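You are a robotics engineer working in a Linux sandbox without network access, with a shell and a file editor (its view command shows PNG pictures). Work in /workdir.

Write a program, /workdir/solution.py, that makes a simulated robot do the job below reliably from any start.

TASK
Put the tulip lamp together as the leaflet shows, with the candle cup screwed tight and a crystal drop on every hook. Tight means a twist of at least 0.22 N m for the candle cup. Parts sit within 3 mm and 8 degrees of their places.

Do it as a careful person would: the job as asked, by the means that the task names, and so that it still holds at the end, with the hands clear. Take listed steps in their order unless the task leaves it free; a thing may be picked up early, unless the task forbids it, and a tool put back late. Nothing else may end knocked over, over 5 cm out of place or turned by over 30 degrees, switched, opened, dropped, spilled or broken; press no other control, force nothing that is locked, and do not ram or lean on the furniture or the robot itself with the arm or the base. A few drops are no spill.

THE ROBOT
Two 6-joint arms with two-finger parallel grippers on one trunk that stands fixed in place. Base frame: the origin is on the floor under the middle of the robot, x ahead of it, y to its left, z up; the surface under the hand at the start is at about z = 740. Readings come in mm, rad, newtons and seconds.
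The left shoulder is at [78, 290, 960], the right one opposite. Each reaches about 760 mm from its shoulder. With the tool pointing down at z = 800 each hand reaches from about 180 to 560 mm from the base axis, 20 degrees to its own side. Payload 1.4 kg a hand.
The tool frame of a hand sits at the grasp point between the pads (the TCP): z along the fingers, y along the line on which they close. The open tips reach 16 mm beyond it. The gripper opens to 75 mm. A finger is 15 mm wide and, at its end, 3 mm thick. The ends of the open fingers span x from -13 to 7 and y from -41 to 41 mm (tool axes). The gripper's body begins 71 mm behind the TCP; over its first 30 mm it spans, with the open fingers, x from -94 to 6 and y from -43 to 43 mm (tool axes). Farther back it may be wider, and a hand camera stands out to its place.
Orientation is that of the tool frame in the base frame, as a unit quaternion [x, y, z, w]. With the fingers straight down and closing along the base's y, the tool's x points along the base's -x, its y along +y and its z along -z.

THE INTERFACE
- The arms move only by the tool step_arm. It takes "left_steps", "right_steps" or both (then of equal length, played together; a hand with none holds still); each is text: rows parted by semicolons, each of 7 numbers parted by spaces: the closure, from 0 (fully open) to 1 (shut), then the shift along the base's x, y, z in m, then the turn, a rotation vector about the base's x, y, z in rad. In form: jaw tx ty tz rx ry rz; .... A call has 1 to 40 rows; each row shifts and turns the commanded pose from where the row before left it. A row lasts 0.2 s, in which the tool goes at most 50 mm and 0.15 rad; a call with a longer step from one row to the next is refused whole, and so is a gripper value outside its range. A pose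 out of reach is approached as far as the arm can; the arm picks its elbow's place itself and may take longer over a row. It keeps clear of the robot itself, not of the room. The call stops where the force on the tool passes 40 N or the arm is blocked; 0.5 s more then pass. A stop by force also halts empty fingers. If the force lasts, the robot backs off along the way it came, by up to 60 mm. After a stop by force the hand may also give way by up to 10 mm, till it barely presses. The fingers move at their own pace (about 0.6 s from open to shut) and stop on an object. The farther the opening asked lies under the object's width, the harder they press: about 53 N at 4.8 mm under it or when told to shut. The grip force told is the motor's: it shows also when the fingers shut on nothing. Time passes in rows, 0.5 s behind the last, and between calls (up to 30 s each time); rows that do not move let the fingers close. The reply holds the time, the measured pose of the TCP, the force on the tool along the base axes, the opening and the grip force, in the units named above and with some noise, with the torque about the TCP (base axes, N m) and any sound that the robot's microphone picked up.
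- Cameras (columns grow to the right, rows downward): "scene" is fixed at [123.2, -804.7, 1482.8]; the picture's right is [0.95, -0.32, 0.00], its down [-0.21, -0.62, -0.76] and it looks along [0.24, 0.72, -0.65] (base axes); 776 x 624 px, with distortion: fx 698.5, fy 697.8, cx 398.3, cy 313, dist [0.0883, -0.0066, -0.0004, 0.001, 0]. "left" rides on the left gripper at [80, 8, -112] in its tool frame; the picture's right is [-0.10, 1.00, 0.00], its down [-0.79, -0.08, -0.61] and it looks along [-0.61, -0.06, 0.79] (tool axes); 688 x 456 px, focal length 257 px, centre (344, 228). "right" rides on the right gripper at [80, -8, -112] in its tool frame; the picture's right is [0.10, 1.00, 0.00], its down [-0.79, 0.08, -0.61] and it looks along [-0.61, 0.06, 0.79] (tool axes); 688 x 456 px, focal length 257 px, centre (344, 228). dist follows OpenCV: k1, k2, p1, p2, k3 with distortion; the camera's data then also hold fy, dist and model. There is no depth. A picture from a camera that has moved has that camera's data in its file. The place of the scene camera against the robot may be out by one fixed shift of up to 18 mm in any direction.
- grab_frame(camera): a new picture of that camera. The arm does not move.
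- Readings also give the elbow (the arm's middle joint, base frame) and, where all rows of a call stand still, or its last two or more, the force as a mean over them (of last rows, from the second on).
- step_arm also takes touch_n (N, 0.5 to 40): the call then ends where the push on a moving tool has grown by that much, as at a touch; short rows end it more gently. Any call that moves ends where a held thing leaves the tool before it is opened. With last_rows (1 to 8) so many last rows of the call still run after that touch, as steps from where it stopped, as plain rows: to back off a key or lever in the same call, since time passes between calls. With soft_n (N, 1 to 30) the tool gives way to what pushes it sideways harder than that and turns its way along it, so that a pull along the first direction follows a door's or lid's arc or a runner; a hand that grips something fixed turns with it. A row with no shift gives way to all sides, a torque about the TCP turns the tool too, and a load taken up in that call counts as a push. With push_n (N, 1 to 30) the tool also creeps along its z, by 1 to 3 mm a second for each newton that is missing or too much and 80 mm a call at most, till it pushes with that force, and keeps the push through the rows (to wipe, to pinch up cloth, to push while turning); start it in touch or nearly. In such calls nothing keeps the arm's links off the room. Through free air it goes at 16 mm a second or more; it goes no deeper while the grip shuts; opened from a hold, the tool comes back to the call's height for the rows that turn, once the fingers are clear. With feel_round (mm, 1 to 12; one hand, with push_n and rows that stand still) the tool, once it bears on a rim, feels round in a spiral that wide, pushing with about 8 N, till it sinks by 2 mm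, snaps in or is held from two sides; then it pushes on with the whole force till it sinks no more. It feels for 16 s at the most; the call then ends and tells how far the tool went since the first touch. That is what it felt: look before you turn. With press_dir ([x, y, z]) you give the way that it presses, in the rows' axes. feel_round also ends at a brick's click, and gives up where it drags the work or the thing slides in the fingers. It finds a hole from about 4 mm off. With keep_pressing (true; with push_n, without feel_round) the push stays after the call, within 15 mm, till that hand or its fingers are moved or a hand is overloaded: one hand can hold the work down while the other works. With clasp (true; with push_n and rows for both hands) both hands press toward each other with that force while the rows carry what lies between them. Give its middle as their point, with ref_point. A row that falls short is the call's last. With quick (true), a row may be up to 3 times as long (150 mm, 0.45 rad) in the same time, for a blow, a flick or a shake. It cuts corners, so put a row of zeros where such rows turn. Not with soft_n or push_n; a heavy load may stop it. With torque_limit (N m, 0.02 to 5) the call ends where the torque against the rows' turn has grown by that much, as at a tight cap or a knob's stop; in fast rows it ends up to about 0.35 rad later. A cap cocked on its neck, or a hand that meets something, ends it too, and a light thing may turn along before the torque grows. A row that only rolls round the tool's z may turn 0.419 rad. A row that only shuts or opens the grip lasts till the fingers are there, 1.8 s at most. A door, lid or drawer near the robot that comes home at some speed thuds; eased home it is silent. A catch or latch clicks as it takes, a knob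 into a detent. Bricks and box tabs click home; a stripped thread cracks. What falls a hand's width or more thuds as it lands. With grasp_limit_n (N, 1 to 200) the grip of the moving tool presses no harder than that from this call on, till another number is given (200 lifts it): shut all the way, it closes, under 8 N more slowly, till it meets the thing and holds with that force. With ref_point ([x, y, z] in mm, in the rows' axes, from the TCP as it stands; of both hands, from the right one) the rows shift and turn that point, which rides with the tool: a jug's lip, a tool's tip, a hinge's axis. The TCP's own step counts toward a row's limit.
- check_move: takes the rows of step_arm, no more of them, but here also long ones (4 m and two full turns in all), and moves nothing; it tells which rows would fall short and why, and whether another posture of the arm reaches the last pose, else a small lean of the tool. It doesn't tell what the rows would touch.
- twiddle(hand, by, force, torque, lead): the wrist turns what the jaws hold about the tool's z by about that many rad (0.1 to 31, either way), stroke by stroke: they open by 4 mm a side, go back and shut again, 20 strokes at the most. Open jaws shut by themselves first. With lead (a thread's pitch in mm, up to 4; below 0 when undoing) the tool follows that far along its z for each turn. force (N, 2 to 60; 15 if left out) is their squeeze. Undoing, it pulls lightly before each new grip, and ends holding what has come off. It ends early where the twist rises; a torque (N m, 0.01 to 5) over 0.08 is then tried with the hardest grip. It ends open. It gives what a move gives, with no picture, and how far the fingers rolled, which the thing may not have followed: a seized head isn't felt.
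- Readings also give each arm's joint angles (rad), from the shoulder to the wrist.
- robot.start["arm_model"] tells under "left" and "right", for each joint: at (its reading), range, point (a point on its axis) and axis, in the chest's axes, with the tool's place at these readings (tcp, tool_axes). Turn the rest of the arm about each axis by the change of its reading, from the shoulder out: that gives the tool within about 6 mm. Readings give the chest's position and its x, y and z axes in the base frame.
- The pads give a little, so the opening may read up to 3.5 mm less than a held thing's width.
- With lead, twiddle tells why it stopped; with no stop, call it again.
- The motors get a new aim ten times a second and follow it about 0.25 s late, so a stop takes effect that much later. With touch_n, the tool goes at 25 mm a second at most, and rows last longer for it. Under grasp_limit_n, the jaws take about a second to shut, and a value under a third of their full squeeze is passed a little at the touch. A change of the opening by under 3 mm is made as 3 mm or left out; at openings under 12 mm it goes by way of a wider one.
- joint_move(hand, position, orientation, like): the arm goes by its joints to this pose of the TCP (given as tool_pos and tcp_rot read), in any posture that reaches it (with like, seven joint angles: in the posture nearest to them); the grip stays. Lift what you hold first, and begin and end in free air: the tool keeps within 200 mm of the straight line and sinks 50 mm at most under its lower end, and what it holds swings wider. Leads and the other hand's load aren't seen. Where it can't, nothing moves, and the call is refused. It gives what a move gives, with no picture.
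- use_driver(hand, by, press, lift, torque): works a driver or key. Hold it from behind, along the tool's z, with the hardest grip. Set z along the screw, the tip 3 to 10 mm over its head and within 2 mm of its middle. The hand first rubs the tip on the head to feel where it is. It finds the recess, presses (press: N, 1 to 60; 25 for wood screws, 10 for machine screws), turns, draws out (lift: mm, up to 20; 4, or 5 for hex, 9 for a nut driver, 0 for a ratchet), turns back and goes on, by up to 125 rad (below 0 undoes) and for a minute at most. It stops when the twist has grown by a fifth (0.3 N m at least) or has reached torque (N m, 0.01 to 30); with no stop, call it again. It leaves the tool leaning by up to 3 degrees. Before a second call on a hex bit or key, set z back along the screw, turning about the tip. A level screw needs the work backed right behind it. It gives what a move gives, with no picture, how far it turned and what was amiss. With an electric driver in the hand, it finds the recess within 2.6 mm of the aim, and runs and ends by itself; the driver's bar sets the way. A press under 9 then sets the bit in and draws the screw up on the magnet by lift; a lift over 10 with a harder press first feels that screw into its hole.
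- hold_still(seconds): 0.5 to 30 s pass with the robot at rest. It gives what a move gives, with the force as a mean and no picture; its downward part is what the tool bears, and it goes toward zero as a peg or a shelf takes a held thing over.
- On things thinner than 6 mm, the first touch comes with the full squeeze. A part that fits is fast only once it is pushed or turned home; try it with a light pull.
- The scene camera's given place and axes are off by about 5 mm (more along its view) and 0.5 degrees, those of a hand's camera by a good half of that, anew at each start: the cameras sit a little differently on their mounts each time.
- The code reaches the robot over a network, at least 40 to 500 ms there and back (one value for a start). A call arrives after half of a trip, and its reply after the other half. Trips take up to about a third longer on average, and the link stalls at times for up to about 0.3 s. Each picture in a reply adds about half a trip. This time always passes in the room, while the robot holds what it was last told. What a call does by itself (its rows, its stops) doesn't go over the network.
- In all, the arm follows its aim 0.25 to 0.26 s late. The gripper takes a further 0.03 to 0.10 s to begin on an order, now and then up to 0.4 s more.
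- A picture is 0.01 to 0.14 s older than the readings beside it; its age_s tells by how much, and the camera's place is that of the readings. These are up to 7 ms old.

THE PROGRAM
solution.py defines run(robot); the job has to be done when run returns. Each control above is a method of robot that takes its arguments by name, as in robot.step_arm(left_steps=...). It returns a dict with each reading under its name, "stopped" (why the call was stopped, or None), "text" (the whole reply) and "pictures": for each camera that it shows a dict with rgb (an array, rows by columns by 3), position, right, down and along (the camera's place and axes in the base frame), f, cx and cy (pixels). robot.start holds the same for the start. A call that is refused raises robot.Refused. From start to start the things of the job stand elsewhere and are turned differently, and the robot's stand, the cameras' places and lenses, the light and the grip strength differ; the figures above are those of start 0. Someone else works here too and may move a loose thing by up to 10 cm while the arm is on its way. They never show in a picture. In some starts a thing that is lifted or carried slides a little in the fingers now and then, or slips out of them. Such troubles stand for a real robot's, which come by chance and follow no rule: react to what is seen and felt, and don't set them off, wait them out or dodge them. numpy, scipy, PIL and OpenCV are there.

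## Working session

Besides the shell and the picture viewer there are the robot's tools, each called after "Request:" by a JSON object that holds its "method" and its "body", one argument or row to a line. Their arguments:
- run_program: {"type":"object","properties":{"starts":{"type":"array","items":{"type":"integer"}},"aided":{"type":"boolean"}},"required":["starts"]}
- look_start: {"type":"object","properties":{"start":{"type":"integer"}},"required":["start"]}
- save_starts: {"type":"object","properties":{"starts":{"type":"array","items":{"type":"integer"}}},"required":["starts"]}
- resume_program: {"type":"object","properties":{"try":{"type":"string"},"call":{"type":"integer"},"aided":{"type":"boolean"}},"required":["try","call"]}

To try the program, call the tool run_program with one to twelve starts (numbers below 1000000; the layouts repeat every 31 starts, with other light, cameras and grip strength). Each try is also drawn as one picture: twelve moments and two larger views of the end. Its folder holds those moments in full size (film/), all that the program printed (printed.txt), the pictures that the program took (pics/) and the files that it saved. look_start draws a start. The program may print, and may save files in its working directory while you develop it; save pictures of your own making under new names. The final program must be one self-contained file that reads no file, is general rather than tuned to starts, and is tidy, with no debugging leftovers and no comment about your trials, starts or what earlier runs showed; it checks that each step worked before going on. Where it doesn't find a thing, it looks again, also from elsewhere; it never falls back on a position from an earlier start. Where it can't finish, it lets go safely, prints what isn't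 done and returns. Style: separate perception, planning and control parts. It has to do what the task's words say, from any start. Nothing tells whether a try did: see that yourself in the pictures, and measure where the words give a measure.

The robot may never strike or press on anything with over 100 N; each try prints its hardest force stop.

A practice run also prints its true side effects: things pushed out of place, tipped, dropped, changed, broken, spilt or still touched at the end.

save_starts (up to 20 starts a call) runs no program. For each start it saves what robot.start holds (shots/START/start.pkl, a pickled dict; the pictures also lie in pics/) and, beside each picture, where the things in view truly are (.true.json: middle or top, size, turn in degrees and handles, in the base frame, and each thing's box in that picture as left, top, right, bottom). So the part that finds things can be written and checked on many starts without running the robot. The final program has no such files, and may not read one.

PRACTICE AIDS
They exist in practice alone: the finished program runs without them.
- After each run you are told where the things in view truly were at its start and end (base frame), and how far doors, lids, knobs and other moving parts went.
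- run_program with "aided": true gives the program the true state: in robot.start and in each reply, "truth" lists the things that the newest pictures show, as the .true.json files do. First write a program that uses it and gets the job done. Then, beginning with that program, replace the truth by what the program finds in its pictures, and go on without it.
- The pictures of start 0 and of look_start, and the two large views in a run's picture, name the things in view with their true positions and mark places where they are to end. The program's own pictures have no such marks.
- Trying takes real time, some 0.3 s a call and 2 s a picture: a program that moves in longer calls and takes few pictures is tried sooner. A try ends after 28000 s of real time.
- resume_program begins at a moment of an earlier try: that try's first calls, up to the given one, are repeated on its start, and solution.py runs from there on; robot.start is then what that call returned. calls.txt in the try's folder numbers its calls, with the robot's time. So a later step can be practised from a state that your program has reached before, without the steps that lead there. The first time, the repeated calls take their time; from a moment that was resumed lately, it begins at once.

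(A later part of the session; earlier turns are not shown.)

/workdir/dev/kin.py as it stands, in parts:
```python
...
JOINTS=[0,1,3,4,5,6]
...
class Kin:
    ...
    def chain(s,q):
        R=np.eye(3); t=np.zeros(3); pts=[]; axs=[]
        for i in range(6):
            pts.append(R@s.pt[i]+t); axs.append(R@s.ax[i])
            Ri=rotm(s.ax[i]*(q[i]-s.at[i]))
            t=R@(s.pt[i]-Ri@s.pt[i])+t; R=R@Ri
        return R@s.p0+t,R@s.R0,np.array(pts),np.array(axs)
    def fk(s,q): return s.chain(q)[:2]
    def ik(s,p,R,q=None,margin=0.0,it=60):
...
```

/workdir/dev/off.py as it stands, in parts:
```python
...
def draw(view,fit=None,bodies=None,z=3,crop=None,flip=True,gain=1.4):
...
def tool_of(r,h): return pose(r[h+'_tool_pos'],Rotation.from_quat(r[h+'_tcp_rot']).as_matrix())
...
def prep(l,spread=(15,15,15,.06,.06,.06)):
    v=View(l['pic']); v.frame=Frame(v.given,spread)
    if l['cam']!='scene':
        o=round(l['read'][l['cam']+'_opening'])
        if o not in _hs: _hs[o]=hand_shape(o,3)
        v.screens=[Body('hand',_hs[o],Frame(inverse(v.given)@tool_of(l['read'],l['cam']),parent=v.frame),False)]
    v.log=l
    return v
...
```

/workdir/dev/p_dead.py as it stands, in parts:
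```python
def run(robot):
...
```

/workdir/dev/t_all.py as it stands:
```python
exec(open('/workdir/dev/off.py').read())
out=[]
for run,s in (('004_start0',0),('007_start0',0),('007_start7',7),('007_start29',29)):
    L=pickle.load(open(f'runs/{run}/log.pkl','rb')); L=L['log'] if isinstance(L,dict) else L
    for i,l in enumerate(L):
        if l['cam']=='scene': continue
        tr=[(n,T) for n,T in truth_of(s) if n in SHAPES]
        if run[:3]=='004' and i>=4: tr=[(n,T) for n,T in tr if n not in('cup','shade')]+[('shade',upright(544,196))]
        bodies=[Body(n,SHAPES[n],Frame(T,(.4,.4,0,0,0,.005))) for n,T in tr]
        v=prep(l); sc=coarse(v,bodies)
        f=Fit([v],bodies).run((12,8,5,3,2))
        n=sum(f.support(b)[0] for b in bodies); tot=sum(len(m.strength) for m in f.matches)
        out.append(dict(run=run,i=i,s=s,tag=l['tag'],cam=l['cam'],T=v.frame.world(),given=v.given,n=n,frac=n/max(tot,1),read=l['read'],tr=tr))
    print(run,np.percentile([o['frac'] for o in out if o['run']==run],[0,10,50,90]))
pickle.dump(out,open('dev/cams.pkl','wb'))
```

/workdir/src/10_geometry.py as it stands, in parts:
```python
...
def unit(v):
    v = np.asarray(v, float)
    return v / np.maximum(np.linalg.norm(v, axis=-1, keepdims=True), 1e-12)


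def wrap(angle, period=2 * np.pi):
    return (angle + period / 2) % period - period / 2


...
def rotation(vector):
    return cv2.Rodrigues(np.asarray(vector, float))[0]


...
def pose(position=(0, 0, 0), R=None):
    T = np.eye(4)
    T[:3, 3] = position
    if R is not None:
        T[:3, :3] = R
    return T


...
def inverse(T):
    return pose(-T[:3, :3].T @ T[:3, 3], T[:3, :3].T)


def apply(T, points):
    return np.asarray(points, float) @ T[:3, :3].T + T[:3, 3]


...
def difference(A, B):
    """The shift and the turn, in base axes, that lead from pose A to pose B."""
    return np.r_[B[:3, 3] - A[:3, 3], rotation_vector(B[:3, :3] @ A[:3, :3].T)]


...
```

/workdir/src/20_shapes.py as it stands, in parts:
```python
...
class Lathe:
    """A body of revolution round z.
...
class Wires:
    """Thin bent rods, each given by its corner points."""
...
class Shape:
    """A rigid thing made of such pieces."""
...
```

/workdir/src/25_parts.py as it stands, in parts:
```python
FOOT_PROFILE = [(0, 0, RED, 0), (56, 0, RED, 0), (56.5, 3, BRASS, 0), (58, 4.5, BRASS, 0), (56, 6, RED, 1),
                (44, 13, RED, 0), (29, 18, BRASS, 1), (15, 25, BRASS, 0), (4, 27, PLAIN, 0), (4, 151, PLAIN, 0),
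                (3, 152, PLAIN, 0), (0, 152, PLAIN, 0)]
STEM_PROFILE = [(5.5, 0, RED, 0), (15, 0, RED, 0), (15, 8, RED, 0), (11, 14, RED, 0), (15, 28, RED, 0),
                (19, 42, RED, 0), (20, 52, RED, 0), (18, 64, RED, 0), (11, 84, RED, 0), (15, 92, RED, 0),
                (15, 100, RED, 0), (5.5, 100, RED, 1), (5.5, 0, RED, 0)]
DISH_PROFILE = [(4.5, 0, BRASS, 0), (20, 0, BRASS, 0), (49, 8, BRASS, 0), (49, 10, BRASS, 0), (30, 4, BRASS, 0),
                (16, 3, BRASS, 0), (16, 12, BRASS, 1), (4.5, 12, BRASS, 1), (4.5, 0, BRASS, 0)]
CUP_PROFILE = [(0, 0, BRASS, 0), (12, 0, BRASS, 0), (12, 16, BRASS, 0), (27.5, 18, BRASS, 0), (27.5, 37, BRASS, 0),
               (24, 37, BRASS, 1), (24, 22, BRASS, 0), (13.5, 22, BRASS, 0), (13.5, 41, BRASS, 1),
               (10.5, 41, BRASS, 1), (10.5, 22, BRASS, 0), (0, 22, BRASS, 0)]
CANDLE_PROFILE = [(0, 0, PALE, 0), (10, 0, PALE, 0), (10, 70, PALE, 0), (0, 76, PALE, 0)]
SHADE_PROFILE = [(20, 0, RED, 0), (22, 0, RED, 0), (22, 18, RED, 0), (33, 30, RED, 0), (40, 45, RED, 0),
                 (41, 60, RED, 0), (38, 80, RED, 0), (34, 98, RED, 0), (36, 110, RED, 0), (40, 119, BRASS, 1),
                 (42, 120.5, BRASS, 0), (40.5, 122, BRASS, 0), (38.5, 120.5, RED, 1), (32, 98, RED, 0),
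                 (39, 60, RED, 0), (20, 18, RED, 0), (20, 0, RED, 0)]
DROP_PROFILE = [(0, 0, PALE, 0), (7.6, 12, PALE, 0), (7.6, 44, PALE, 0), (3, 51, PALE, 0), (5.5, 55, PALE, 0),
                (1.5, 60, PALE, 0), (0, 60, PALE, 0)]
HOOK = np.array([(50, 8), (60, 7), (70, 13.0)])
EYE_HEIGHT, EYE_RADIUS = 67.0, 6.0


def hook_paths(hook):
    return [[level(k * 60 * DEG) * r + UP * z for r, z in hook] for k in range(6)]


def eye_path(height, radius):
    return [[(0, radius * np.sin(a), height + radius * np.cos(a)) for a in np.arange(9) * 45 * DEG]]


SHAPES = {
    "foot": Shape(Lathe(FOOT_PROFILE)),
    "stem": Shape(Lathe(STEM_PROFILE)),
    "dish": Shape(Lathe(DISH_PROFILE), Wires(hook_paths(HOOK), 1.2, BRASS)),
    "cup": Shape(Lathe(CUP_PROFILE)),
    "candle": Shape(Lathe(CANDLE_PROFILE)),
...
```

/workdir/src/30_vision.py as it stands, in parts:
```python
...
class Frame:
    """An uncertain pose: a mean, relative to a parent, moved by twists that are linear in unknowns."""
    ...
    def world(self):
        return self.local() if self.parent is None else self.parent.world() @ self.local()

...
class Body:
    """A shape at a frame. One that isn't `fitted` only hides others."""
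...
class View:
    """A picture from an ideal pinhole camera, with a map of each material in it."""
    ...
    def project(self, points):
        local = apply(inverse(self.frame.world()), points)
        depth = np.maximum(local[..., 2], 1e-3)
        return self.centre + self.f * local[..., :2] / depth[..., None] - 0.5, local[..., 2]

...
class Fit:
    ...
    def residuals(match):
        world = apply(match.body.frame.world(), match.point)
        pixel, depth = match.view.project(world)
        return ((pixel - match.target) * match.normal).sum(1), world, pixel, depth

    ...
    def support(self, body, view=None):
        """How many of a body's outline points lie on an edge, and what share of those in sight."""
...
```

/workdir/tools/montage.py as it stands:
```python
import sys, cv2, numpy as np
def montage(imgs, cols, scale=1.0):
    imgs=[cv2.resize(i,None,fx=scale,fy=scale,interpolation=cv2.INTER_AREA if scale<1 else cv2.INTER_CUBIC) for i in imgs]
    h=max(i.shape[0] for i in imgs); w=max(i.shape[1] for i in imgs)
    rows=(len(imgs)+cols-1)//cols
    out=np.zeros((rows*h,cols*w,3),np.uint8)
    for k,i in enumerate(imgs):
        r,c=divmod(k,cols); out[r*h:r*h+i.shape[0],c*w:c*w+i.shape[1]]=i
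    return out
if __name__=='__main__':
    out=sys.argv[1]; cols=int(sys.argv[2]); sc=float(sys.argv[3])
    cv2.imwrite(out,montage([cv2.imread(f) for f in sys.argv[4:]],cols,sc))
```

View /workdir/view/m1.png

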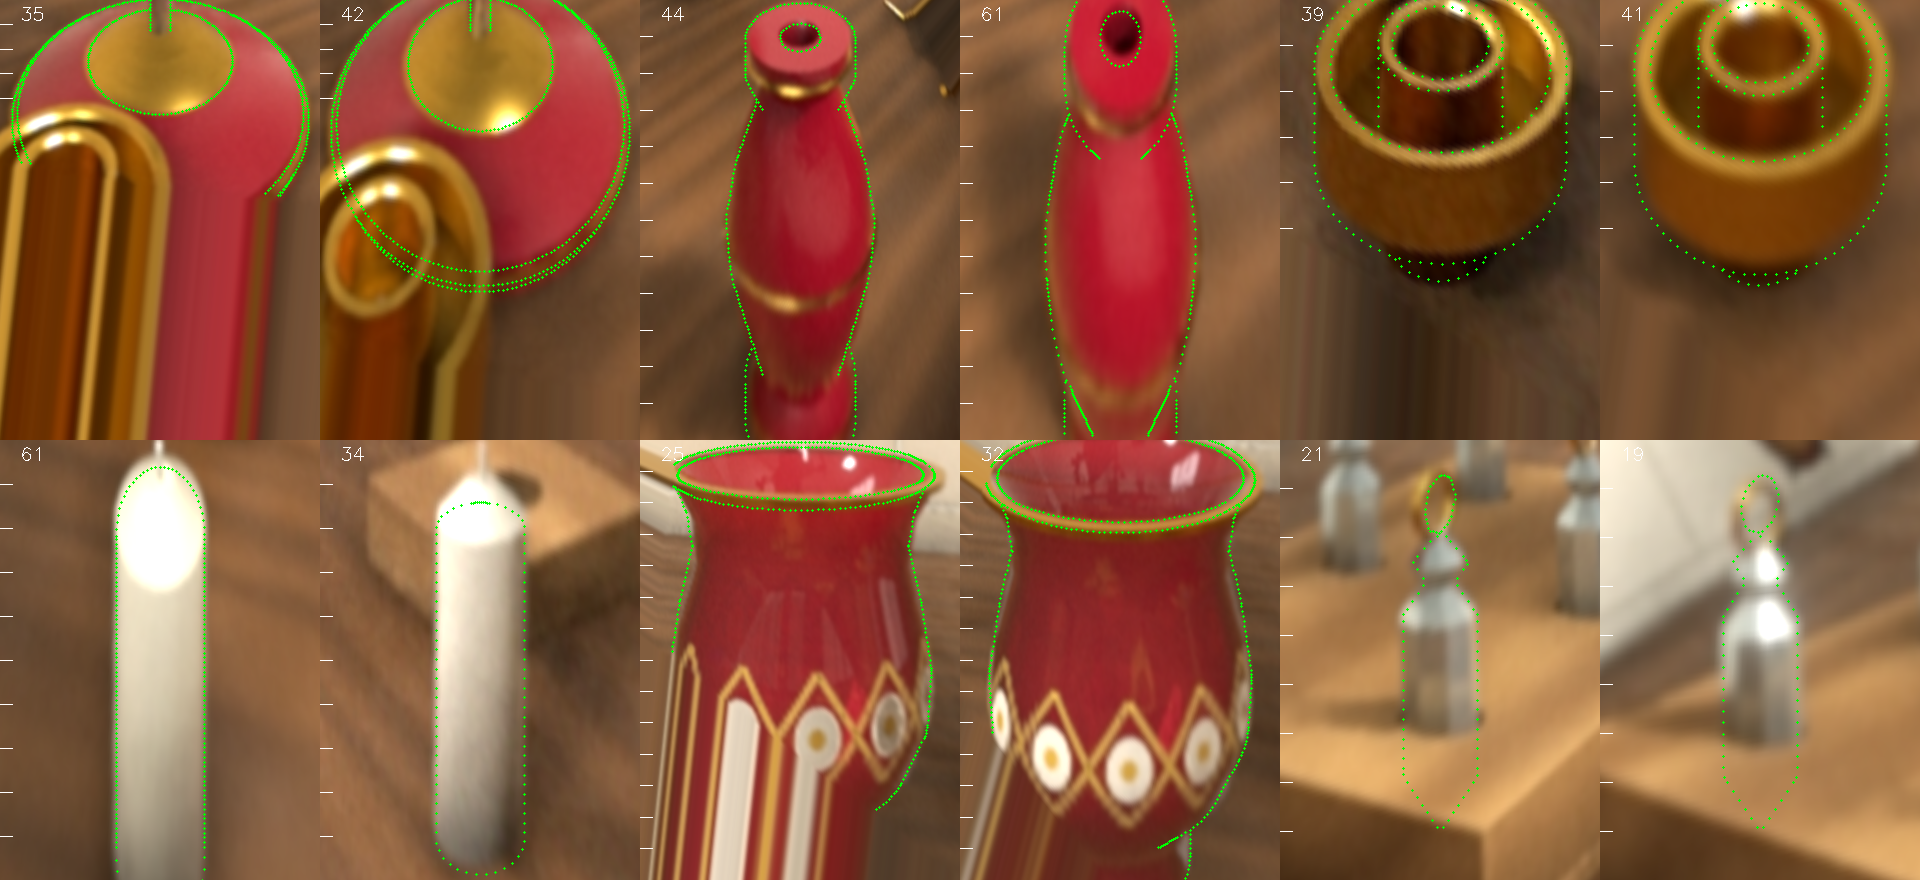

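```bash
cd /workdir; python3 - <<'EOF'
s=open('src/25_parts.py').read()
a=s.index('FOOT_PROFILE'); b=s.index('def hook_paths')
s=s[:a]+'''FOOT_PROFILE = [(0, 0, RED, 0), (56, 0, RED, 0), (56.5, 3, BRASS, 0), (58, 4.5, BRASS, 0), (56, 6, RED, 1),
                (44, 13, RED, 0), (29, 18, BRASS, 1), (15, 25, BRASS, 0), (4, 27, PLAIN, 0), (4, 151, PLAIN, 0),
                (3, 152, PLAIN, 0), (0, 152, PLAIN, 0)]
STEM_PROFILE = [(5.5, 0, RED, 0), (14, 0, RED, 0), (14, 8, RED, 0), (11, 14, RED, 0), (15, 28, RED, 0),
                (19, 42, RED, 0), (20, 52, RED, 0), (18, 64, RED, 0), (10.5, 86, RED, 0), (13.5, 93, RED, 0),
                (13.5, 100, RED, 0), (5.5, 100, RED, 1), (5.5, 0, RED, 0)]
DISH_PROFILE = [(4.5, 0, BRASS, 0), (20, 0, BRASS, 0), (49, 8, BRASS, 0), (49, 10, BRASS, 0), (30, 4, BRASS, 0),
                (16, 3, BRASS, 0), (16, 12, BRASS, 1), (4.5, 12, BRASS, 1), (4.5, 0, BRASS, 0)]
CUP_PROFILE = [(0, 0, BRASS, 0), (13, 0, BRASS, 0), (13, 18, BRASS, 0), (27.5, 20, BRASS, 0), (27.5, 36, BRASS, 0),
               (24, 36, BRASS, 1), (24, 23, BRASS, 0), (13.5, 23, BRASS, 0), (13.5, 41, BRASS, 1),
               (10.5, 41, BRASS, 1), (10.5, 23, BRASS, 0), (0, 23, BRASS, 0)]
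CANDLE_PROFILE = [(0, 0, PALE, 0), (10, 0, PALE, 0), (10, 73, PALE, 0), (2.5, 80, PALE, 0), (0, 80, PALE, 0)]
SHADE_PROFILE = [(20, 0, RED, 0), (22, 0, RED, 0), (22, 18, RED, 0), (33, 30, RED, 0), (40, 45, RED, 0),
                 (41, 60, RED, 0), (38, 80, RED, 0), (34, 98, RED, 0), (36, 110, RED, 0), (42, 119, BRASS, 1),
                 (43.5, 120.5, BRASS, 0), (42, 122, BRASS, 0), (40, 120.5, RED, 1), (32, 98, RED, 0),
                 (39, 60, RED, 0), (20, 18, RED, 0), (20, 0, RED, 0)]
DROP_PROFILE = [(0, 0, PALE, 0), (7.6, 12, PALE, 0), (7.6, 44, PALE, 0), (3, 51, PALE, 0), (5.5, 55, PALE, 0),
                (1.5, 60, PALE, 0), (0, 60, PALE, 0)]
HOOK = np.array([(50, 8), (60, 7), (70, 13.0)])
EYE_HEIGHT, EYE_RADIUS = 67.0, 6.0


'''+s[b:]
open('src/25_parts.py','w').write(s)
EOF
cat > dev/t_refine.py <<'EOF'
exec(open('/workdir/dev/off.py').read())
C=[c for c in pickle.load(open('dev/cams.pkl','rb')) if c['frac']>0.3 and c['tag'] not in('step','jaw','open')]
logs={}
for c in C:
    if c['run'] not in logs:
        L=pickle.load(open(f"runs/{c['run']}/log.pkl",'rb')); logs[c['run']]=L['log'] if isinstance(L,dict) else L
C=[c for k,c in enumerate(C) if c['run'][:3]=='004' or k%2==0]
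P={n:np.array(globals()[n.upper()+'_PROFILE'],float) for n in ('foot','stem','dish','cup','candle','shade','drop')}
P0={n:p.copy() for n,p in P.items()}
hook=HOOK.copy(); eye=np.array([EYE_HEIGHT,EYE_RADIUS])
for it in range(4):
    S={n:Shape(Lathe(p)) for n,p in P.items()}
    S['dish']=Shape(Lathe(P['dish']),Wires(hook_paths(hook),1.2,BRASS)); S['drop']=Shape(Lathe(P['drop']),Wires(eye_path(*eye),1.,BRASS))
    S['rack']=SHAPES['rack']; S['block']=SHAPES['block']
    H={n:np.zeros((2*len(p),)*2) for n,p in P.items()}; G={n:np.zeros(2*len(p)) for n,p in P.items()}
    H['hook']=np.zeros((6,6)); G['hook']=np.zeros(6); H['eye']=np.zeros((2,2)); G['eye']=np.zeros(2); lob=[]; sup={}
    for c in C:
        v=prep(logs[c['run']][c['i']]); v.frame.mean=c['T']
        bodies=[Body(n,S[n],Frame(T,(.5,.5,0,0,0,.005) if n!='drop' else (.7,.7,0,.01,.01,.01))) for n,T in c['tr']]
        f=Fit([v],bodies).run((4,3)); c['T']=v.frame.world()
        for m in f.matches:
            n=m.body.name
            a=sup.setdefault(n,[0,0]); a[0]+=f.support(m.body)[0]; a[1]+=len(m.point)
            if n not in P: continue
            e,W,px,dep=f.residuals(m); T=m.body.frame.world()
            rad=unit(m.point*[1,1,0]); rz=np.c_[np.hypot(*m.point[:,:2].T),m.point[:,2]]
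            der=lambda d:((v.project(W+0.01*d@T[:3,:3].T)[0]-px)*m.normal).sum(1)*100
            dr,dz=der(rad),der(UP+0*rad); w=m.strength/(1+(e/1.5)**2)**2*np.minimum(1,(250/dep)**2)
            def acc(key,poly,sel):
                A=poly[:-1]; Dv=np.diff(poly,axis=0); o=rz[sel,None]-A
                sh=np.clip((o*Dv).sum(2)/(Dv**2).sum(1),0,1); k=np.linalg.norm(o-sh[...,None]*Dv,axis=2).argmin(1); i=np.arange(len(k)); sh=sh[i,k]
                J=np.zeros((len(k),2*len(poly)))
                J[i,2*k]=dr[sel]*(1-sh); J[i,2*k+1]=dz[sel]*(1-sh); J[i,2*k+2]=dr[sel]*sh; J[i,2*k+3]=dz[sel]*sh
                H[key]+=J.T*w[sel]@J; G[key]+=J.T@(w[sel]*e[sel])
            wire=np.zeros(len(e),bool)
            if n=='dish':
                wire=rz[:,0]>hook[0,0]+.05; wire&=np.abs(wrap(np.arctan2(m.point[:,1],m.point[:,0]),np.pi/3))<1e-6; acc('hook',hook,wire)
                k=~wire&(rz[:,0]>40); lob.append(np.c_[np.arctan2(m.point[k,1],m.point[k,0]),-e[k]/np.where(abs(dr[k])>.4,dr[k],1e9),m.strength[k]*(abs(dr[k])>.4)])
            if n=='drop':
                wire=(m.point[:,0]==0)&(m.point[:,2]>60.5); J=np.c_[dz,der(unit(m.point-[0,0,eye[0]]))][wire]
                H['eye']+=J.T*w[wire]@J; G['eye']+=J.T@(w[wire]*e[wire])
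            acc(n,P[n][:,:2],~wire)
    for n,p in P.items():
        pr=np.where((P0[n][:,:2]==0).ravel(),1e7,3.)
        d=-np.linalg.solve(H[n]+np.diag(pr),G[n]+pr*(p-P0[n])[:,:2].ravel()); p[:,:2]+=d.reshape(-1,2)
    hook-=np.linalg.solve(H['hook']+np.eye(6)*3,G['hook']+3*(hook-HOOK).ravel()).reshape(-1,2); eye-=np.linalg.solve(H['eye'],G['eye'])
    print(it,{n:round(float(a[0]/a[1]),2) for n,a in sup.items()})
for n,p in P.items(): print(n,' '.join('(%.1f,%.1f)%s'%(r[0],r[1],'' if H[n][2*i,2*i]>30 else '?') for i,r in enumerate(p)))
print(hook,eye)
lob=np.concatenate(lob); b=((lob[:,0]%(np.pi/3))/DEG//3).astype(int); print(np.bincount(b,lob[:,1]*lob[:,2])/np.bincount(b,lob[:,2]))
EOF
time python3 dev/t_refine.py
```

```text
0 {'foot': 0.53, 'stem': 0.65, 'dish': 0.47, 'drop': 0.64, 'candle': 0.85, 'shade': 0.5, 'cup': 0.61, 'rack': 0.67, 'block': 0.74}
1 {'foot': 0.56, 'stem': 0.71, 'dish': 0.53, 'drop': 0.65, 'candle': 0.86, 'shade': 0.53, 'cup': 0.63, 'rack': 0.67, 'block': 0.75}
2 {'foot': 0.57, 'stem': 0.73, 'dish': 0.56, 'drop': 0.65, 'candle': 0.86, 'shade': 0.55, 'cup': 0.64, 'rack': 0.67, 'block': 0.75}
3 {'foot': 0.57, 'stem': 0.74, 'dish': 0.58, 'drop': 0.65, 'candle': 0.86, 'shade': 0.56, 'cup': 0.64, 'rack': 0.68, 'block': 0.76}
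foot (0.0,0.0)? (53.6,0.0)? (56.5,3.0)? (58.4,4.0) (56.3,6.9) (44.1,13.1)? (29.9,18.1) (15.1,25.2)? (3.9,27.0) (3.8,150.2) (2.7,151.2)? (-0.0,151.7)?
stem (5.5,0.0)? (13.4,0.0) (13.3,7.3) (10.0,13.9)? (16.1,28.2) (18.1,42.0) (18.9,52.3) (17.7,64.6) (9.7,87.4) (12.8,93.8) (14.1,99.8) (5.4,99.6) (5.5,0.0)?
dish (4.5,0.0)? (20.0,0.0)? (47.0,8.8) (47.6,13.3) (30.0,4.0)? (16.0,3.0)? (16.0,10.4) (3.9,10.6) (4.5,0.0)?
cup (-0.0,0.0)? (12.8,-0.0) (13.0,18.0)? (26.8,19.1) (27.5,36.6) (23.3,35.3) (24.0,23.0)? (13.3,23.0)? (13.7,40.6) (10.0,39.4) (10.5,23.0)? (0.0,23.0)?
candle (-0.0,0.0)? (10.0,0.0) (10.1,71.9) (2.7,80.1)? (0.0,80.0)?
shade (20.0,-0.0)? (22.3,-0.0) (21.4,17.5)? (32.2,30.4) (38.9,45.1)? (39.0,60.0) (35.6,79.7) (33.0,97.4) (36.0,110.0)? (43.3,119.5) (44.3,120.7) (40.6,121.5) (40.5,120.9) (31.9,97.9)? (39.0,60.0)? (20.0,18.0)? (20.0,0.0)?
drop (0.0,0.0)? (7.3,12.0) (7.4,43.8) (2.6,51.7) (5.3,55.1) (2.1,59.3) (0.0,60.0)?
[[49.9   7.74]
 [58.77  3.85]
 [70.65 12.07]] [67.14  6.5 ]
[ 0.26  0.05 -0.57 -0.92 -1.14 -1.3  -1.24 -0.92 -0.8  -0.4  -0.46 -0.71 -0.9  -1.18 -1.42 -1.34 -1.14 -0.67 -0.05  0.4 ]
real	0m45.465s
user	0m44.008s
sys	0m0.462s
```

```bash
cd /workdir; python3 - <<'EOF'
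s=open('src/25_parts.py').read()
a=s.index('FOOT_PROFILE'); b=s.index('def hook_paths')
s=s[:a]+'''FOOT_PROFILE = [(0, 0, RED, 0), (54, 0, RED, 0), (58.3, 4, BRASS, 0), (56.3, 6.9, RED, 1), (44, 13, RED, 0),
                (30, 18, BRASS, 1), (15, 25, BRASS, 0), (3.9, 27, PLAIN, 0), (3.9, 150.3, PLAIN, 0),
                (2.7, 151.7, PLAIN, 0), (0, 151.7, PLAIN, 0)]
STEM_PROFILE = [(5.4, 0, RED, 0), (13.5, 0, RED, 0), (13.5, 7.3, RED, 0), (10, 14, RED, 0), (16, 28, RED, 0),
                (18.3, 42, RED, 0), (18.9, 52, RED, 0), (17.7, 64.5, RED, 0), (9.7, 87.4, RED, 0),
                (13.3, 94, RED, 0), (14, 99.8, RED, 0), (5.4, 99.8, RED, 1), (5.4, 0, RED, 0)]
DISH_PROFILE = [(4.2, 0, BRASS, 0), (20, 0, BRASS, 0), (47, 9, BRASS, 0), (47.5, 13.2, BRASS, 0), (30, 4, BRASS, 0),
                (16, 3, BRASS, 0), (16, 10.5, BRASS, 1), (4.2, 10.5, BRASS, 1), (4.2, 0, BRASS, 0)]
CUP_PROFILE = [(0, 0, BRASS, 0), (13, 0, BRASS, 0), (13, 18, BRASS, 0), (27.2, 19.2, BRASS, 0),
               (27.5, 36.3, BRASS, 0), (23.5, 35.7, BRASS, 1), (23.5, 23, BRASS, 0), (13.5, 23, BRASS, 0),
               (13.6, 40.4, BRASS, 1), (10.3, 39.9, BRASS, 1), (10.3, 23, BRASS, 0), (0, 23, BRASS, 0)]
CANDLE_PROFILE = [(0, 0, PALE, 0), (10, 0, PALE, 0), (10, 72, PALE, 0), (2.5, 80, PALE, 0), (0, 80, PALE, 0)]
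SHADE_PROFILE = [(20, 0, RED, 0), (22, 0, RED, 0), (22, 18, RED, 0), (32.2, 30.4, RED, 0), (38.7, 45, RED, 0),
                 (39, 60, RED, 0), (35.6, 80, RED, 0), (33, 97.5, RED, 0), (36, 110, RED, 0), (42.5, 119, BRASS, 1),
                 (44.2, 120.7, BRASS, 0), (42.5, 122, BRASS, 0), (40.5, 121, RED, 1), (31, 97.5, RED, 0),
                 (37, 55, RED, 0), (20, 18, RED, 0), (20, 0, RED, 0)]
DROP_PROFILE = [(0, 0, PALE, 0), (7.4, 12, PALE, 0), (7.4, 43.8, PALE, 0), (2.6, 51.7, PALE, 0),
                (5.3, 55.1, PALE, 0), (2, 59.5, PALE, 0), (0, 60, PALE, 0)]
HOOK = np.array([(49.5, 7.8), (58.8, 3.9), (70.5, 12.0)])      # root, valley and tip, as (r, z) of the dish
EYE_HEIGHT, EYE_RADIUS = 67.1, 6.5


'''+s[b:]
open('src/25_parts.py','w').write(s)
EOF
python3 dev/t_all.py
cat > dev/t_err.py <<'EOF'
exec(open('/workdir/dev/off.py').read())
from kin import Kin,JOINTS
C=pickle.load(open('dev/cams.pkl','rb'))
for s in (0,7,29):
  S=pickle.load(open(f'shots/{s}/start.pkl','rb'))
  for h in HANDS:
    K=Kin(S['arm_model'][h],np.array([0,0,960.]))
    cs=[c for c in C if c['s']==s and c['cam']==h and c['frac']>0.45 and c['n']>200 and c['tag']!='step' and c['tag']!='jaw']
    E=[];Q=[]
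    for c in cs:
        Tt=tool_of(c['read'],h); q=K.ik(Tt[:3,3],Tt[:3,:3],np.array(c['read'][h+'_joint angles'])[JOINTS])[0]
        true=c['T']@inverse(c['given'])@Tt
        q2=K.ik(true[:3,3],true[:3,:3],q)[0]
        E.append(np.r_[difference(Tt,true)*[1,1,1,1/DEG,1/DEG,1/DEG],(q2-q)*1000]); Q.append(q)
    E=np.array(E); print(s,h,len(E),'mean',E.mean(0),'\n      sd',E.std(0))
    if s==7 and h=='left':
        for e,q in sorted(zip(E.tolist(),Q),key=lambda t:t[1][5])[::2]: print('   ',q,np.array(e))
st=[c for c in C if c['s']==7 and c['tag']=='step']
print(np.array([difference(c['given'],c['T'])*[1,1,1,1/DEG,1/DEG,1/DEG] for c in st]).std(0))
EOF
python3 dev/t_err.py
```

```text
004_start0 [0.16 0.45 0.54 0.7 ]
007_start0 [0.36 0.56 0.59 0.7 ]
007_start7 [0.02 0.68 0.7  0.74]
007_start29 [0.52 0.56 0.64 0.68]
0 left 48 mean [  4.81  -0.24  -4.72   1.45   1.17  -2.03   5.27  39.89 -33.23  20.86   5.24 -35.13] 
      sd [ 1.82  3.64  1.15  0.93  0.35  0.31 18.03 13.29 25.52 22.3   7.04 19.69]
0 right 38 mean [ -3.28   8.61   0.62   2.55  -2.73  -2.38  15.85 -52.42  63.1  -78.25  -6.23  65.52] 
      sd [ 4.41  6.72  4.59  1.63  1.01  0.55 23.94 16.77 23.76 20.48 12.3  22.11]
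7 left 37 mean [ -4.43   3.64   3.92   0.97  -0.34   0.89   2.43 -17.94   2.35  15.88  23.23  12.07] 
      sd [ 1.5   1.61  1.6   0.26  0.51  0.23  9.27  8.66 10.84 10.09  6.92  6.48]
    [-0.34  0.19  1.54  1.37  1.28 -1.43] [ -3.14   3.61   5.22   0.79   0.21   0.68  -6.17  -6.5  -13.26  17.23  14.42   5.22]
    [-0.22  0.16  1.69  1.14  1.24 -1.13] [ -4.31   3.58   3.68   0.74   0.11   0.77  -6.61 -15.53   2.74  10.22  13.85   4.99]
    [-0.17  0.4   1.35  1.28  1.35 -1.12] [ -4.8    4.66   5.3    0.86  -0.17   1.01  -7.65 -21.05   8.84   4.92  15.46   8.41]
    [ 0.31  0.32  1.24  1.29  1.56 -0.77] [ -4.31   3.74   6.04   0.86  -0.46   0.77   2.31 -17.68   1.25  13.47  20.66  10.08]
    [-0.29 -0.02  1.82  0.82  1.08 -0.71] [ -7.77   2.9    1.11   0.25   0.28   1.13 -10.61 -26.59  19.38   7.86   9.32   5.83]
    [ 0.25 -0.32  1.89  0.95  1.13 -0.55] [ -0.74   7.3    2.7    1.     0.53   1.29 -14.52   1.92 -21.09  33.29  16.64  -2.18]
    [ 0.27 -0.23  2.05  0.75  1.25 -0.46] [ -5.     7.66   2.4    0.89  -0.04   1.42  -9.17 -27.39   8.15  21.07  21.17   5.47]
    [ 0.31 -0.19  1.78  1.25  1.46 -0.37] [ -3.63   6.24   3.31   1.09  -0.67   1.14  -3.7  -22.16   4.66  11.33  25.58   8.93]
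    [ 0.17  0.24  1.66  0.68  1.33 -0.35] [ -5.38   3.92   4.2    0.9    0.56   1.04   0.68 -16.08  -2.27  28.58  21.73   9.02]
    [ 0.19  0.39  1.36  1.13  1.5  -0.29] [ -4.54   2.2    6.8    1.2   -0.04   0.84   5.95 -15.15  -6.01  23.52  25.49  14.4 ]
    [ 0.33 -0.02  1.63  1.4   1.54 -0.13] [ -3.82   4.68   3.51   1.03  -1.02   0.79   1.69 -26.36  10.96   4.29  24.8   12.11]
    [ 0.   -0.13  2.11  0.51  1.51 -0.08] [ -8.84   0.87   2.25   0.54  -0.11   1.17   7.43 -38.09  23.77  11.82  24.32  16.39]
    [0.35 0.29 1.55 1.02 1.58 0.  ] [ -4.55   3.66   5.86   1.3   -0.39   1.2    6.39 -20.37   3.09  19.18  30.46  19.62]
    [0.25 0.31 1.49 1.1  1.59 0.03] [ -4.86   1.55   6.11   1.29  -0.3    0.9    9.96 -18.78   0.53  19.45  28.54  19.28]
    [0.96 0.6  1.15 1.   1.85 0.15] [ -4.02   3.12   4.87   1.2   -0.45   0.59  10.61  -4.18 -12.43  33.14  24.87  13.18]
    [ 0.66 -0.04  1.71  0.87  1.91  0.44] [ -4.6    2.55   4.08   0.92  -0.07   1.1   13.55  -4.83 -14.44  35.5   29.51  20.72]
    [0.79 0.36 1.46 1.19 1.63 0.49] [ -4.49   3.02   4.2    1.24  -1.37   0.51  17.4  -22.28  12.38  10.41  35.42  21.92]
    [ 0.49 -0.72  2.24  0.84  1.68  0.76] [ -5.71   3.33  -0.53   0.48  -0.41   1.02  22.48 -29.09  10.43  19.06  35.81  21.45]
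    [0.4  0.43 1.36 1.07 1.66 0.9 ] [ -4.53   0.82   4.36   1.21  -0.35   0.91  12.6  -16.06   3.6   17.42  28.81  21.57]
7 right 33 mean [ -1.09   0.99  -1.2   -0.23  -0.58  -2.14  14.55  -8.29  13.82 -12.43  30.91  47.1 ] 
      sd [1.64 1.41 1.13 0.71 0.84 0.23 5.19 5.78 9.93 8.36 3.84 4.3 ]
29 left 37 mean [  3.49   5.51  -4.18   1.27   3.23   1.42 -12.49  58.66 -61.13  62.21   9.54  11.88] 
      sd [ 2.36  6.33  2.71  1.6   0.94  0.18 24.24 17.85 33.4  23.61  9.24 25.75]
29 right 36 mean [  4.44  -5.26  -4.63  -0.71   2.06   1.68 -25.21  37.1  -28.39  30.8  -27.77 -50.76] 
      sd [ 1.58  4.91  2.41  1.27  0.45  0.27 16.35 16.44 23.37 12.9   7.48 18.19]
[0.32 0.52 0.21 0.02 0.03 0.09]
```

```bash
cd /workdir; cat > dev/t_err2.py <<'EOF'
exec(open('/workdir/dev/off.py').read())
from kin import Kin,JOINTS
from scipy.optimize import least_squares
C=pickle.load(open('dev/cams.pkl','rb'))
def grav(K,q):
    p,R,pts,ax=K.chain(q)
    ms=[(1,(pts[1]+pts[2])/2,1.4),(2,(pts[2]+pts[3])/2,1.0),(3,p+R@[-43,0,-190],0.6),(5,p+R@[-43,0,-100],0.8)]
    return np.array([sum(ax[j]@np.cross(c-pts[j],[0,0,-9.81*m])/1000 for k,c,m in ms if k>=j) for j in range(6)])
for s in (0,7,29):
  S=pickle.load(open(f'shots/{s}/start.pkl','rb'))
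  for h in HANDS:
    K=Kin(S['arm_model'][h],np.array([0,0,960.]))
    al=[c for c in C if c['s']==s and c['cam']==h and c['tag'] not in('step','jaw')]
    prev=None
    for c in al:
        Tt=tool_of(c['read'],h); c['q']=K.ik(Tt[:3,3],Tt[:3,:3],np.array(c['read'][h+'_joint angles'])[JOINTS])[0]
        c['dir']=np.zeros(6) if prev is None else np.tanh((c['q']-prev)/.03); prev=c['q']; c['g']=grav(K,c['q'])
        p,R=K.fk(c['q']); c['mount']=inverse(pose(p,R))@c['given']
    cs=[c for c in al if c['frac']>0.5 and c['n']>250]
    def res(x,use,full=False):
        x=x*use; out=[]
        for c in cs:
            p,R=K.fk(c['q']+x[:6]+x[12:18]*c['g']+x[18:24]*c['dir']+x[30:36]*(c['q']-K.at))
            T=pose(x[24:27]*200,rotation(x[27:30]))@pose(p,R)@pose(x[6:9]*200,rotation(x[9:12]))@c['mount']
            t=c['T'][:3,3]+c['T'][:3,2]*140
            d=difference(T,c['T']); d[:3]+=np.cross(d[3:],t-c['T'][:3,3]); out.append(d/[1,1,1,.2*DEG,.2*DEG,.2*DEG])
        if full: return np.array(out)*[1,1,1,.2,.2,.2]
        return np.r_[np.ravel(out),x/0.05]
    print(s,h,len(cs))
    for name,blocks in (('off',[0]),('off+tool',[0,1]),('+grav',[0,1,2]),('+dir',[0,1,2,3]),('+base',[0,1,2,3,4]),('+gain',[0,1,2,3,5])):
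        use=np.repeat([k in blocks for k in range(6)],6)
        r=least_squares(res,np.zeros(36),args=(use,),loss='soft_l1',max_nfev=12)
        E=res(r.x,use,True); print('   %-9s'%name,np.median(abs(E),0)*1.48)
        if name=='+dir': x=r.x
    print('      off',x[:6]*1000,'tool',x[6:9]*200,x[9:12]/DEG,'\n      grav',x[12:18]*1000,'dir',x[18:24]*1000)
EOF
time python3 dev/t_err2.py
```

```text
0 left 46
   off       [3.23 5.23 2.38 0.25 0.3  0.14]
   off+tool  [1.19 1.74 1.51 0.14 0.17 0.15]
   +grav     [2.68 1.75 1.29 0.42 0.2  0.56]
   +dir      [1.36 1.57 1.36 0.21 0.18 0.4 ]
   +base     [2.12 1.07 0.86 0.2  0.23 0.4 ]
   +gain     [1.89 1.64 1.29 0.25 0.24 0.46]
      off [ -0.29  11.24  -0.77   8.9    0.88 -22.59] tool [-6.13  0.93  1.65] [-0.16  0.24  1.22] 
      grav [-0.    0.47  0.71  3.39 -3.68 -0.01] dir [-2.64 -2.77 -0.9  -0.59  1.5  -0.8 ]
0 right 38
   off       [4.36 6.8  6.6  0.33 0.43 0.18]
   off+tool  [2.24 3.   5.32 0.22 0.17 0.15]
   +grav     [1.94 3.68 4.07 0.19 0.33 0.15]
   +dir      [1.64 3.09 3.93 0.15 0.31 0.17]
   +base     [2.37 1.2  1.68 0.7  0.44 0.21]
   +gain     [1.41 1.68 2.78 0.22 0.35 0.37]
      off [  2.23 -41.43  11.77 -68.23 -17.57  30.67] tool [ 6.46  7.49 -0.66] [ 0.29 -0.21  1.29] 
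      grav [ 0.    2.77  2.73  5.57 14.33  0.15] dir [ 1.88 -1.43 -1.77 -0.1  -1.17  1.05]
7 left 37
   off       [1.49 2.16 1.12 0.4  0.52 0.16]
   off+tool  [0.65 1.   1.04 0.22 0.28 0.15]
   +grav     [0.72 1.18 1.22 0.24 0.23 0.15]
   +dir      [0.64 1.08 1.15 0.23 0.22 0.16]
   +base     [0.61 1.24 1.07 0.18 0.24 0.15]
   +gain     [0.65 1.18 1.19 0.19 0.24 0.14]
      off [ 4.58 -9.14 22.68  1.71 18.41  6.34] tool [ 1.82  0.3  -4.42] [-0.43 -0.4  -0.38] 
      grav [-0.    0.65 -4.03 15.01 15.17 -0.97] dir [-0.68 -1.69 -0.78  0.15 -0.53 -1.55]
7 right 32
   off       [1.   0.72 2.21 0.18 0.19 0.13]
   off+tool  [1.06 0.92 1.94 0.16 0.17 0.16]
   +grav     [1.   0.81 1.35 0.13 0.17 0.15]
   +dir      [0.72 0.62 1.29 0.11 0.18 0.11]
   +base     [0.47 0.49 0.58 0.09 0.15 0.08]
   +gain     [0.59 0.47 1.27 0.14 0.14 0.12]
      off [ 12.43 -11.08  18.86 -10.88  28.02  23.45] tool [-0.04  1.43  0.16] [ 0.08 -0.23  1.23] 
      grav [ 0.    1.32 -2.06  7.67 15.66 -0.66] dir [-1.86 -0.92 -0.29 -0.66 -1.61 -0.79]
29 left 36
   off       [8.15 5.77 3.67 0.26 0.35 0.24]
   off+tool  [1.38 2.08 3.37 0.12 0.19 0.2 ]
   +grav     [1.02 1.93 2.15 0.11 0.21 0.19]
   +dir      [3.26 2.93 1.46 0.62 0.34 0.21]
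   +base     [0.9  0.75 0.59 0.09 0.12 0.17]
   +gain     [2.36 2.07 1.19 0.4  0.29 0.22]
      off [-10.21  13.44   0.14  27.95   7.99   6.03] tool [-7.23  1.86 -1.39] [ 0.    0.73 -0.46] 
      grav [-0.    1.16  0.84  7.92 -6.52 -0.02] dir [-1.34 -4.46  0.72  2.11  3.74 -4.5 ]
29 right 36
   off       [3.44 5.97 2.58 0.2  0.32 0.28]
   off+tool  [1.67 2.59 2.02 0.1  0.1  0.24]
   +grav     [1.45 2.82 1.5  0.12 0.14 0.2 ]
   +dir      [2.46 1.64 1.74 0.31 0.18 0.21]
   +base     [0.79 0.93 0.54 0.14 0.08 0.18]
   +gain     [2.36 1.76 1.6  0.18 0.24 0.17]
      off [-12.6   11.45  -1.02  12.46 -17.57 -21.24] tool [-4.9  -4.73 -0.05] [-0.39  0.45 -0.91] 
      grav [-0.    0.73  0.81  6.63 -4.45 -0.  ] dir [-3.75  0.2   1.28 -0.63  0.74 -5.24]
real	1m19.192s
user	1m18.534s
sys	0m0.150s
```

```bash
cd /workdir; python3 - <<'EOF'
s=open('dev/t_err2.py').read()
a=s.index("    print(s,h,len(cs))")
s=s[:a]+'''    print(s,h,len(cs))
    x0=np.zeros(36)
    for it in range(2):
        r0=res(x0,np.ones(36)); J=np.array([(res(x0+1e-5*np.eye(36)[k],np.ones(36))-r0)/1e-5 for k in range(36)]).T
        def solve(idx):
            w=np.ones(len(r0)); b=r0-J@x0
            for _ in range(10):
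                x=np.zeros(36); A=J[:,idx]; x[idx]=-np.linalg.solve(A.T*w@A,A.T@(w*b)); e=b+J@x; w=1/(1+(e/1.5)**2); w[-36:]=1
            return x,e[:-36].reshape(-1,6)*[1,1,1,.2,.2,.2]
        off=list(range(6)); tt=[6,7,8]; tr=[9,10,11]; gr=[13,14,15,16]; dr=list(range(18,24)); bt=[24,25,26]; br=[27,28,29]; gn=list(range(30,36))
        x0=solve(off+tt+bt)[0]
    for name,idx in (('off+tt+bt',off+tt+bt),('+gr',off+tt+bt+gr),('+gr+dr',off+tt+bt+gr+dr),('+gr+dr+tr+br',off+tt+bt+gr+dr+tr+br),('+gn',off+tt+bt+gr+dr+tr+br+gn)):
        x,E=solve(idx); print('   %-14s'%name,np.median(abs(E),0)*1.48)
    x,E=solve(off+tt+bt+gr+dr+tr+br)
    print('      off',x[:6]*1000,'tool',x[6:9]*200,x[9:12]/DEG,'base',x[24:27]*200,x[27:30]/DEG,'\\n      grav',x[12:18]*1000,'dir',x[18:24]*1000,'gmean',np.mean([c['g'] for c in cs],0))
'''
open('dev/t_err2.py','w').write(s)
EOF
time python3 dev/t_err2.py
```

```text
0 left 46
   off+tt+bt      [0.59 0.93 0.8  0.18 0.29 0.14]
   +gr            [0.65 0.6  0.47 0.2  0.23 0.13]
   +gr+dr         [0.77 0.54 0.55 0.19 0.18 0.13]
   +gr+dr+tr+br   [0.66 0.53 0.55 0.1  0.15 0.13]
   +gn            [0.72 0.45 0.48 0.11 0.13 0.13]
      off [-30.43  -0.42   2.39  30.6    0.47 -21.72] tool [-2.78  0.24  4.74] [-0.11 -0.13  1.24] base [ 7.34 -1.36 -0.66] [-0.01 -0.45 -1.53] 
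      grav [ 0.    0.99 -0.39 10.09 20.8   0.  ] dir [-0.76 -0.35 -0.11 -0.57 -1.56 -0.75] gmean [0.   5.52 5.   0.42 0.03 0.  ]
0 right 38
   off+tt+bt      [0.83 0.88 1.91 0.21 0.25 0.12]
   +gr            [1.05 0.52 1.64 0.19 0.19 0.14]
   +gr+dr         [1.05 0.51 1.59 0.15 0.18 0.13]
   +gr+dr+tr+br   [0.58 0.5  0.45 0.09 0.12 0.11]
   +gn            [0.5  0.57 0.47 0.09 0.12 0.11]
      off [ 17.45   3.43  -8.76 -71.26 -22.11  30.69] tool [-1.78  4.06  5.03] [0.07 0.01 1.47] base [ -2.42 -12.45  -3.53] [-0.47 -0.59 -0.99] 
      grav [0.   0.67 1.05 4.69 8.54 0.  ] dir [-1.31 -0.24 -0.46 -0.27 -2.06 -1.45] gmean [ 0.    5.46  5.    0.37  0.04 -0.  ]
7 left 37
   off+tt+bt      [0.64 0.96 1.21 0.46 0.42 0.17]
   +gr            [0.88 1.27 1.09 0.36 0.27 0.19]
   +gr+dr         [0.93 1.22 1.12 0.32 0.3  0.16]
   +gr+dr+tr+br   [0.82 0.91 1.07 0.13 0.23 0.15]
   +gn            [0.68 1.05 1.11 0.12 0.23 0.12]
      off [-28.82  -3.56  41.05 -10.77  17.66   7.23] tool [ 2.23 -0.02 -2.87] [-0.33 -0.11 -0.42] base [ 8.33 -0.65  2.69] [-0.19 -1.03 -1.97] 
      grav [ 0.    1.02 -4.45 19.18 31.89  0.  ] dir [-0.93 -1.36 -0.77  0.36 -1.12 -1.14] gmean [ 0.    5.96  5.04  0.39  0.04 -0.  ]
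7 right 32
   off+tt+bt      [0.89 0.86 1.   0.16 0.15 0.14]
   +gr            [0.87 0.88 1.05 0.12 0.14 0.14]
   +gr+dr         [0.64 0.5  1.13 0.08 0.12 0.09]
   +gr+dr+tr+br   [0.42 0.47 0.59 0.08 0.11 0.08]
   +gn            [0.36 0.46 0.6  0.08 0.11 0.07]
      off [  5.01   2.35 -26.89  -2.88  24.71  22.9 ] tool [-1.44  1.01  2.14] [-0.07 -0.04  1.25] base [ 1.14 -5.06 -2.56] [-0.21 -0.37  0.29] 
      grav [ 0.    0.58  4.28  2.2  14.78  0.  ] dir [-2.17 -0.52 -0.46 -0.75 -1.86 -0.88] gmean [ 0.    4.87  5.08  0.45 -0.01  0.  ]
29 left 36
   off+tt+bt      [0.75 1.12 0.62 0.12 0.17 0.2 ]
   +gr            [0.81 0.91 0.44 0.16 0.14 0.19]
   +gr+dr         [0.74 0.92 0.48 0.12 0.16 0.14]
   +gr+dr+tr+br   [0.65 0.82 0.49 0.06 0.09 0.17]
   +gn            [0.66 0.84 0.44 0.07 0.1  0.18]
      off [-25.23   6.45 -15.9   72.64   9.48  14.33] tool [-0.77  0.93  1.81] [-0.32 -0.18 -0.87] base [ 8.03  2.75 -1.99] [-0.05 -0.14 -1.8 ] 
      grav [0.   0.56 0.47 9.36 7.32 0.  ] dir [-0.65 -0.9  -0.1  -0.08 -2.16 -1.55] gmean [ 0.    5.98  5.02  0.4   0.01 -0.  ]
29 right 36
   off+tt+bt      [0.65 0.88 0.9  0.11 0.11 0.23]
   +gr            [0.59 0.83 0.92 0.11 0.11 0.21]
   +gr+dr         [0.68 0.71 0.9  0.11 0.09 0.19]
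   +gr+dr+tr+br   [0.61 0.68 0.47 0.07 0.1  0.14]
   +gn            [0.5  0.66 0.52 0.09 0.1  0.12]
      off [-31.99   1.16  -4.64  31.71 -23.37 -16.16] tool [-2.83 -3.34 -1.94] [-0.1  -0.06 -0.71] base [ 9.25 -5.99 -3.77] [-0.17 -0.41  1.65] 
      grav [ 0.    0.43  3.46  0.21 16.54  0.  ] dir [-1.62 -0.84 -0.7  -0.57 -1.73 -2.49] gmean [ 0.    5.62  5.11  0.48  0.01 -0.  ]
real	0m3.755s
user	0m3.777s
sys	0m0.055s
```

```bash
cd /workdir
cat > dev/t_f.py <<'EOF'
exec(open('/workdir/dev/off.py').read())
L=pickle.load(open('runs/007_start29/log.pkl','rb'))['log']
ims=[]
for l in L[:8:2]+L[1:8:2]:
    v=View(l['pic']); T=tool_of(l['read'],l['cam']); o=l['read'][l['cam']+'_opening']
    im=draw(v,z=5,flip=False,gain=2.2)
    for sd in (1,-1):
        for X in ([6,0,16],[-6,0,16],[6,3,16],[6,0,-10],[-28,0,-8],[6,0,-40]):
            p=v.project(apply(T,[X[0],sd*(o/2+X[1]),X[2]]))[0]; cv2.circle(im,tuple(int((x+.5)*5) for x in p),2,(0,255,0),-1)
    c=v.project(apply(T,[0,-o/2,0]))[0]
    ims.append(cv2.getRectSubPix(im,(470,520),(float(c[0]*5),float(c[1]*5+40))))
cv2.imwrite('view/m1.png',montage(ims,4,1))
EOF
python3 dev/t_f.py
```

```text
(no output)
```

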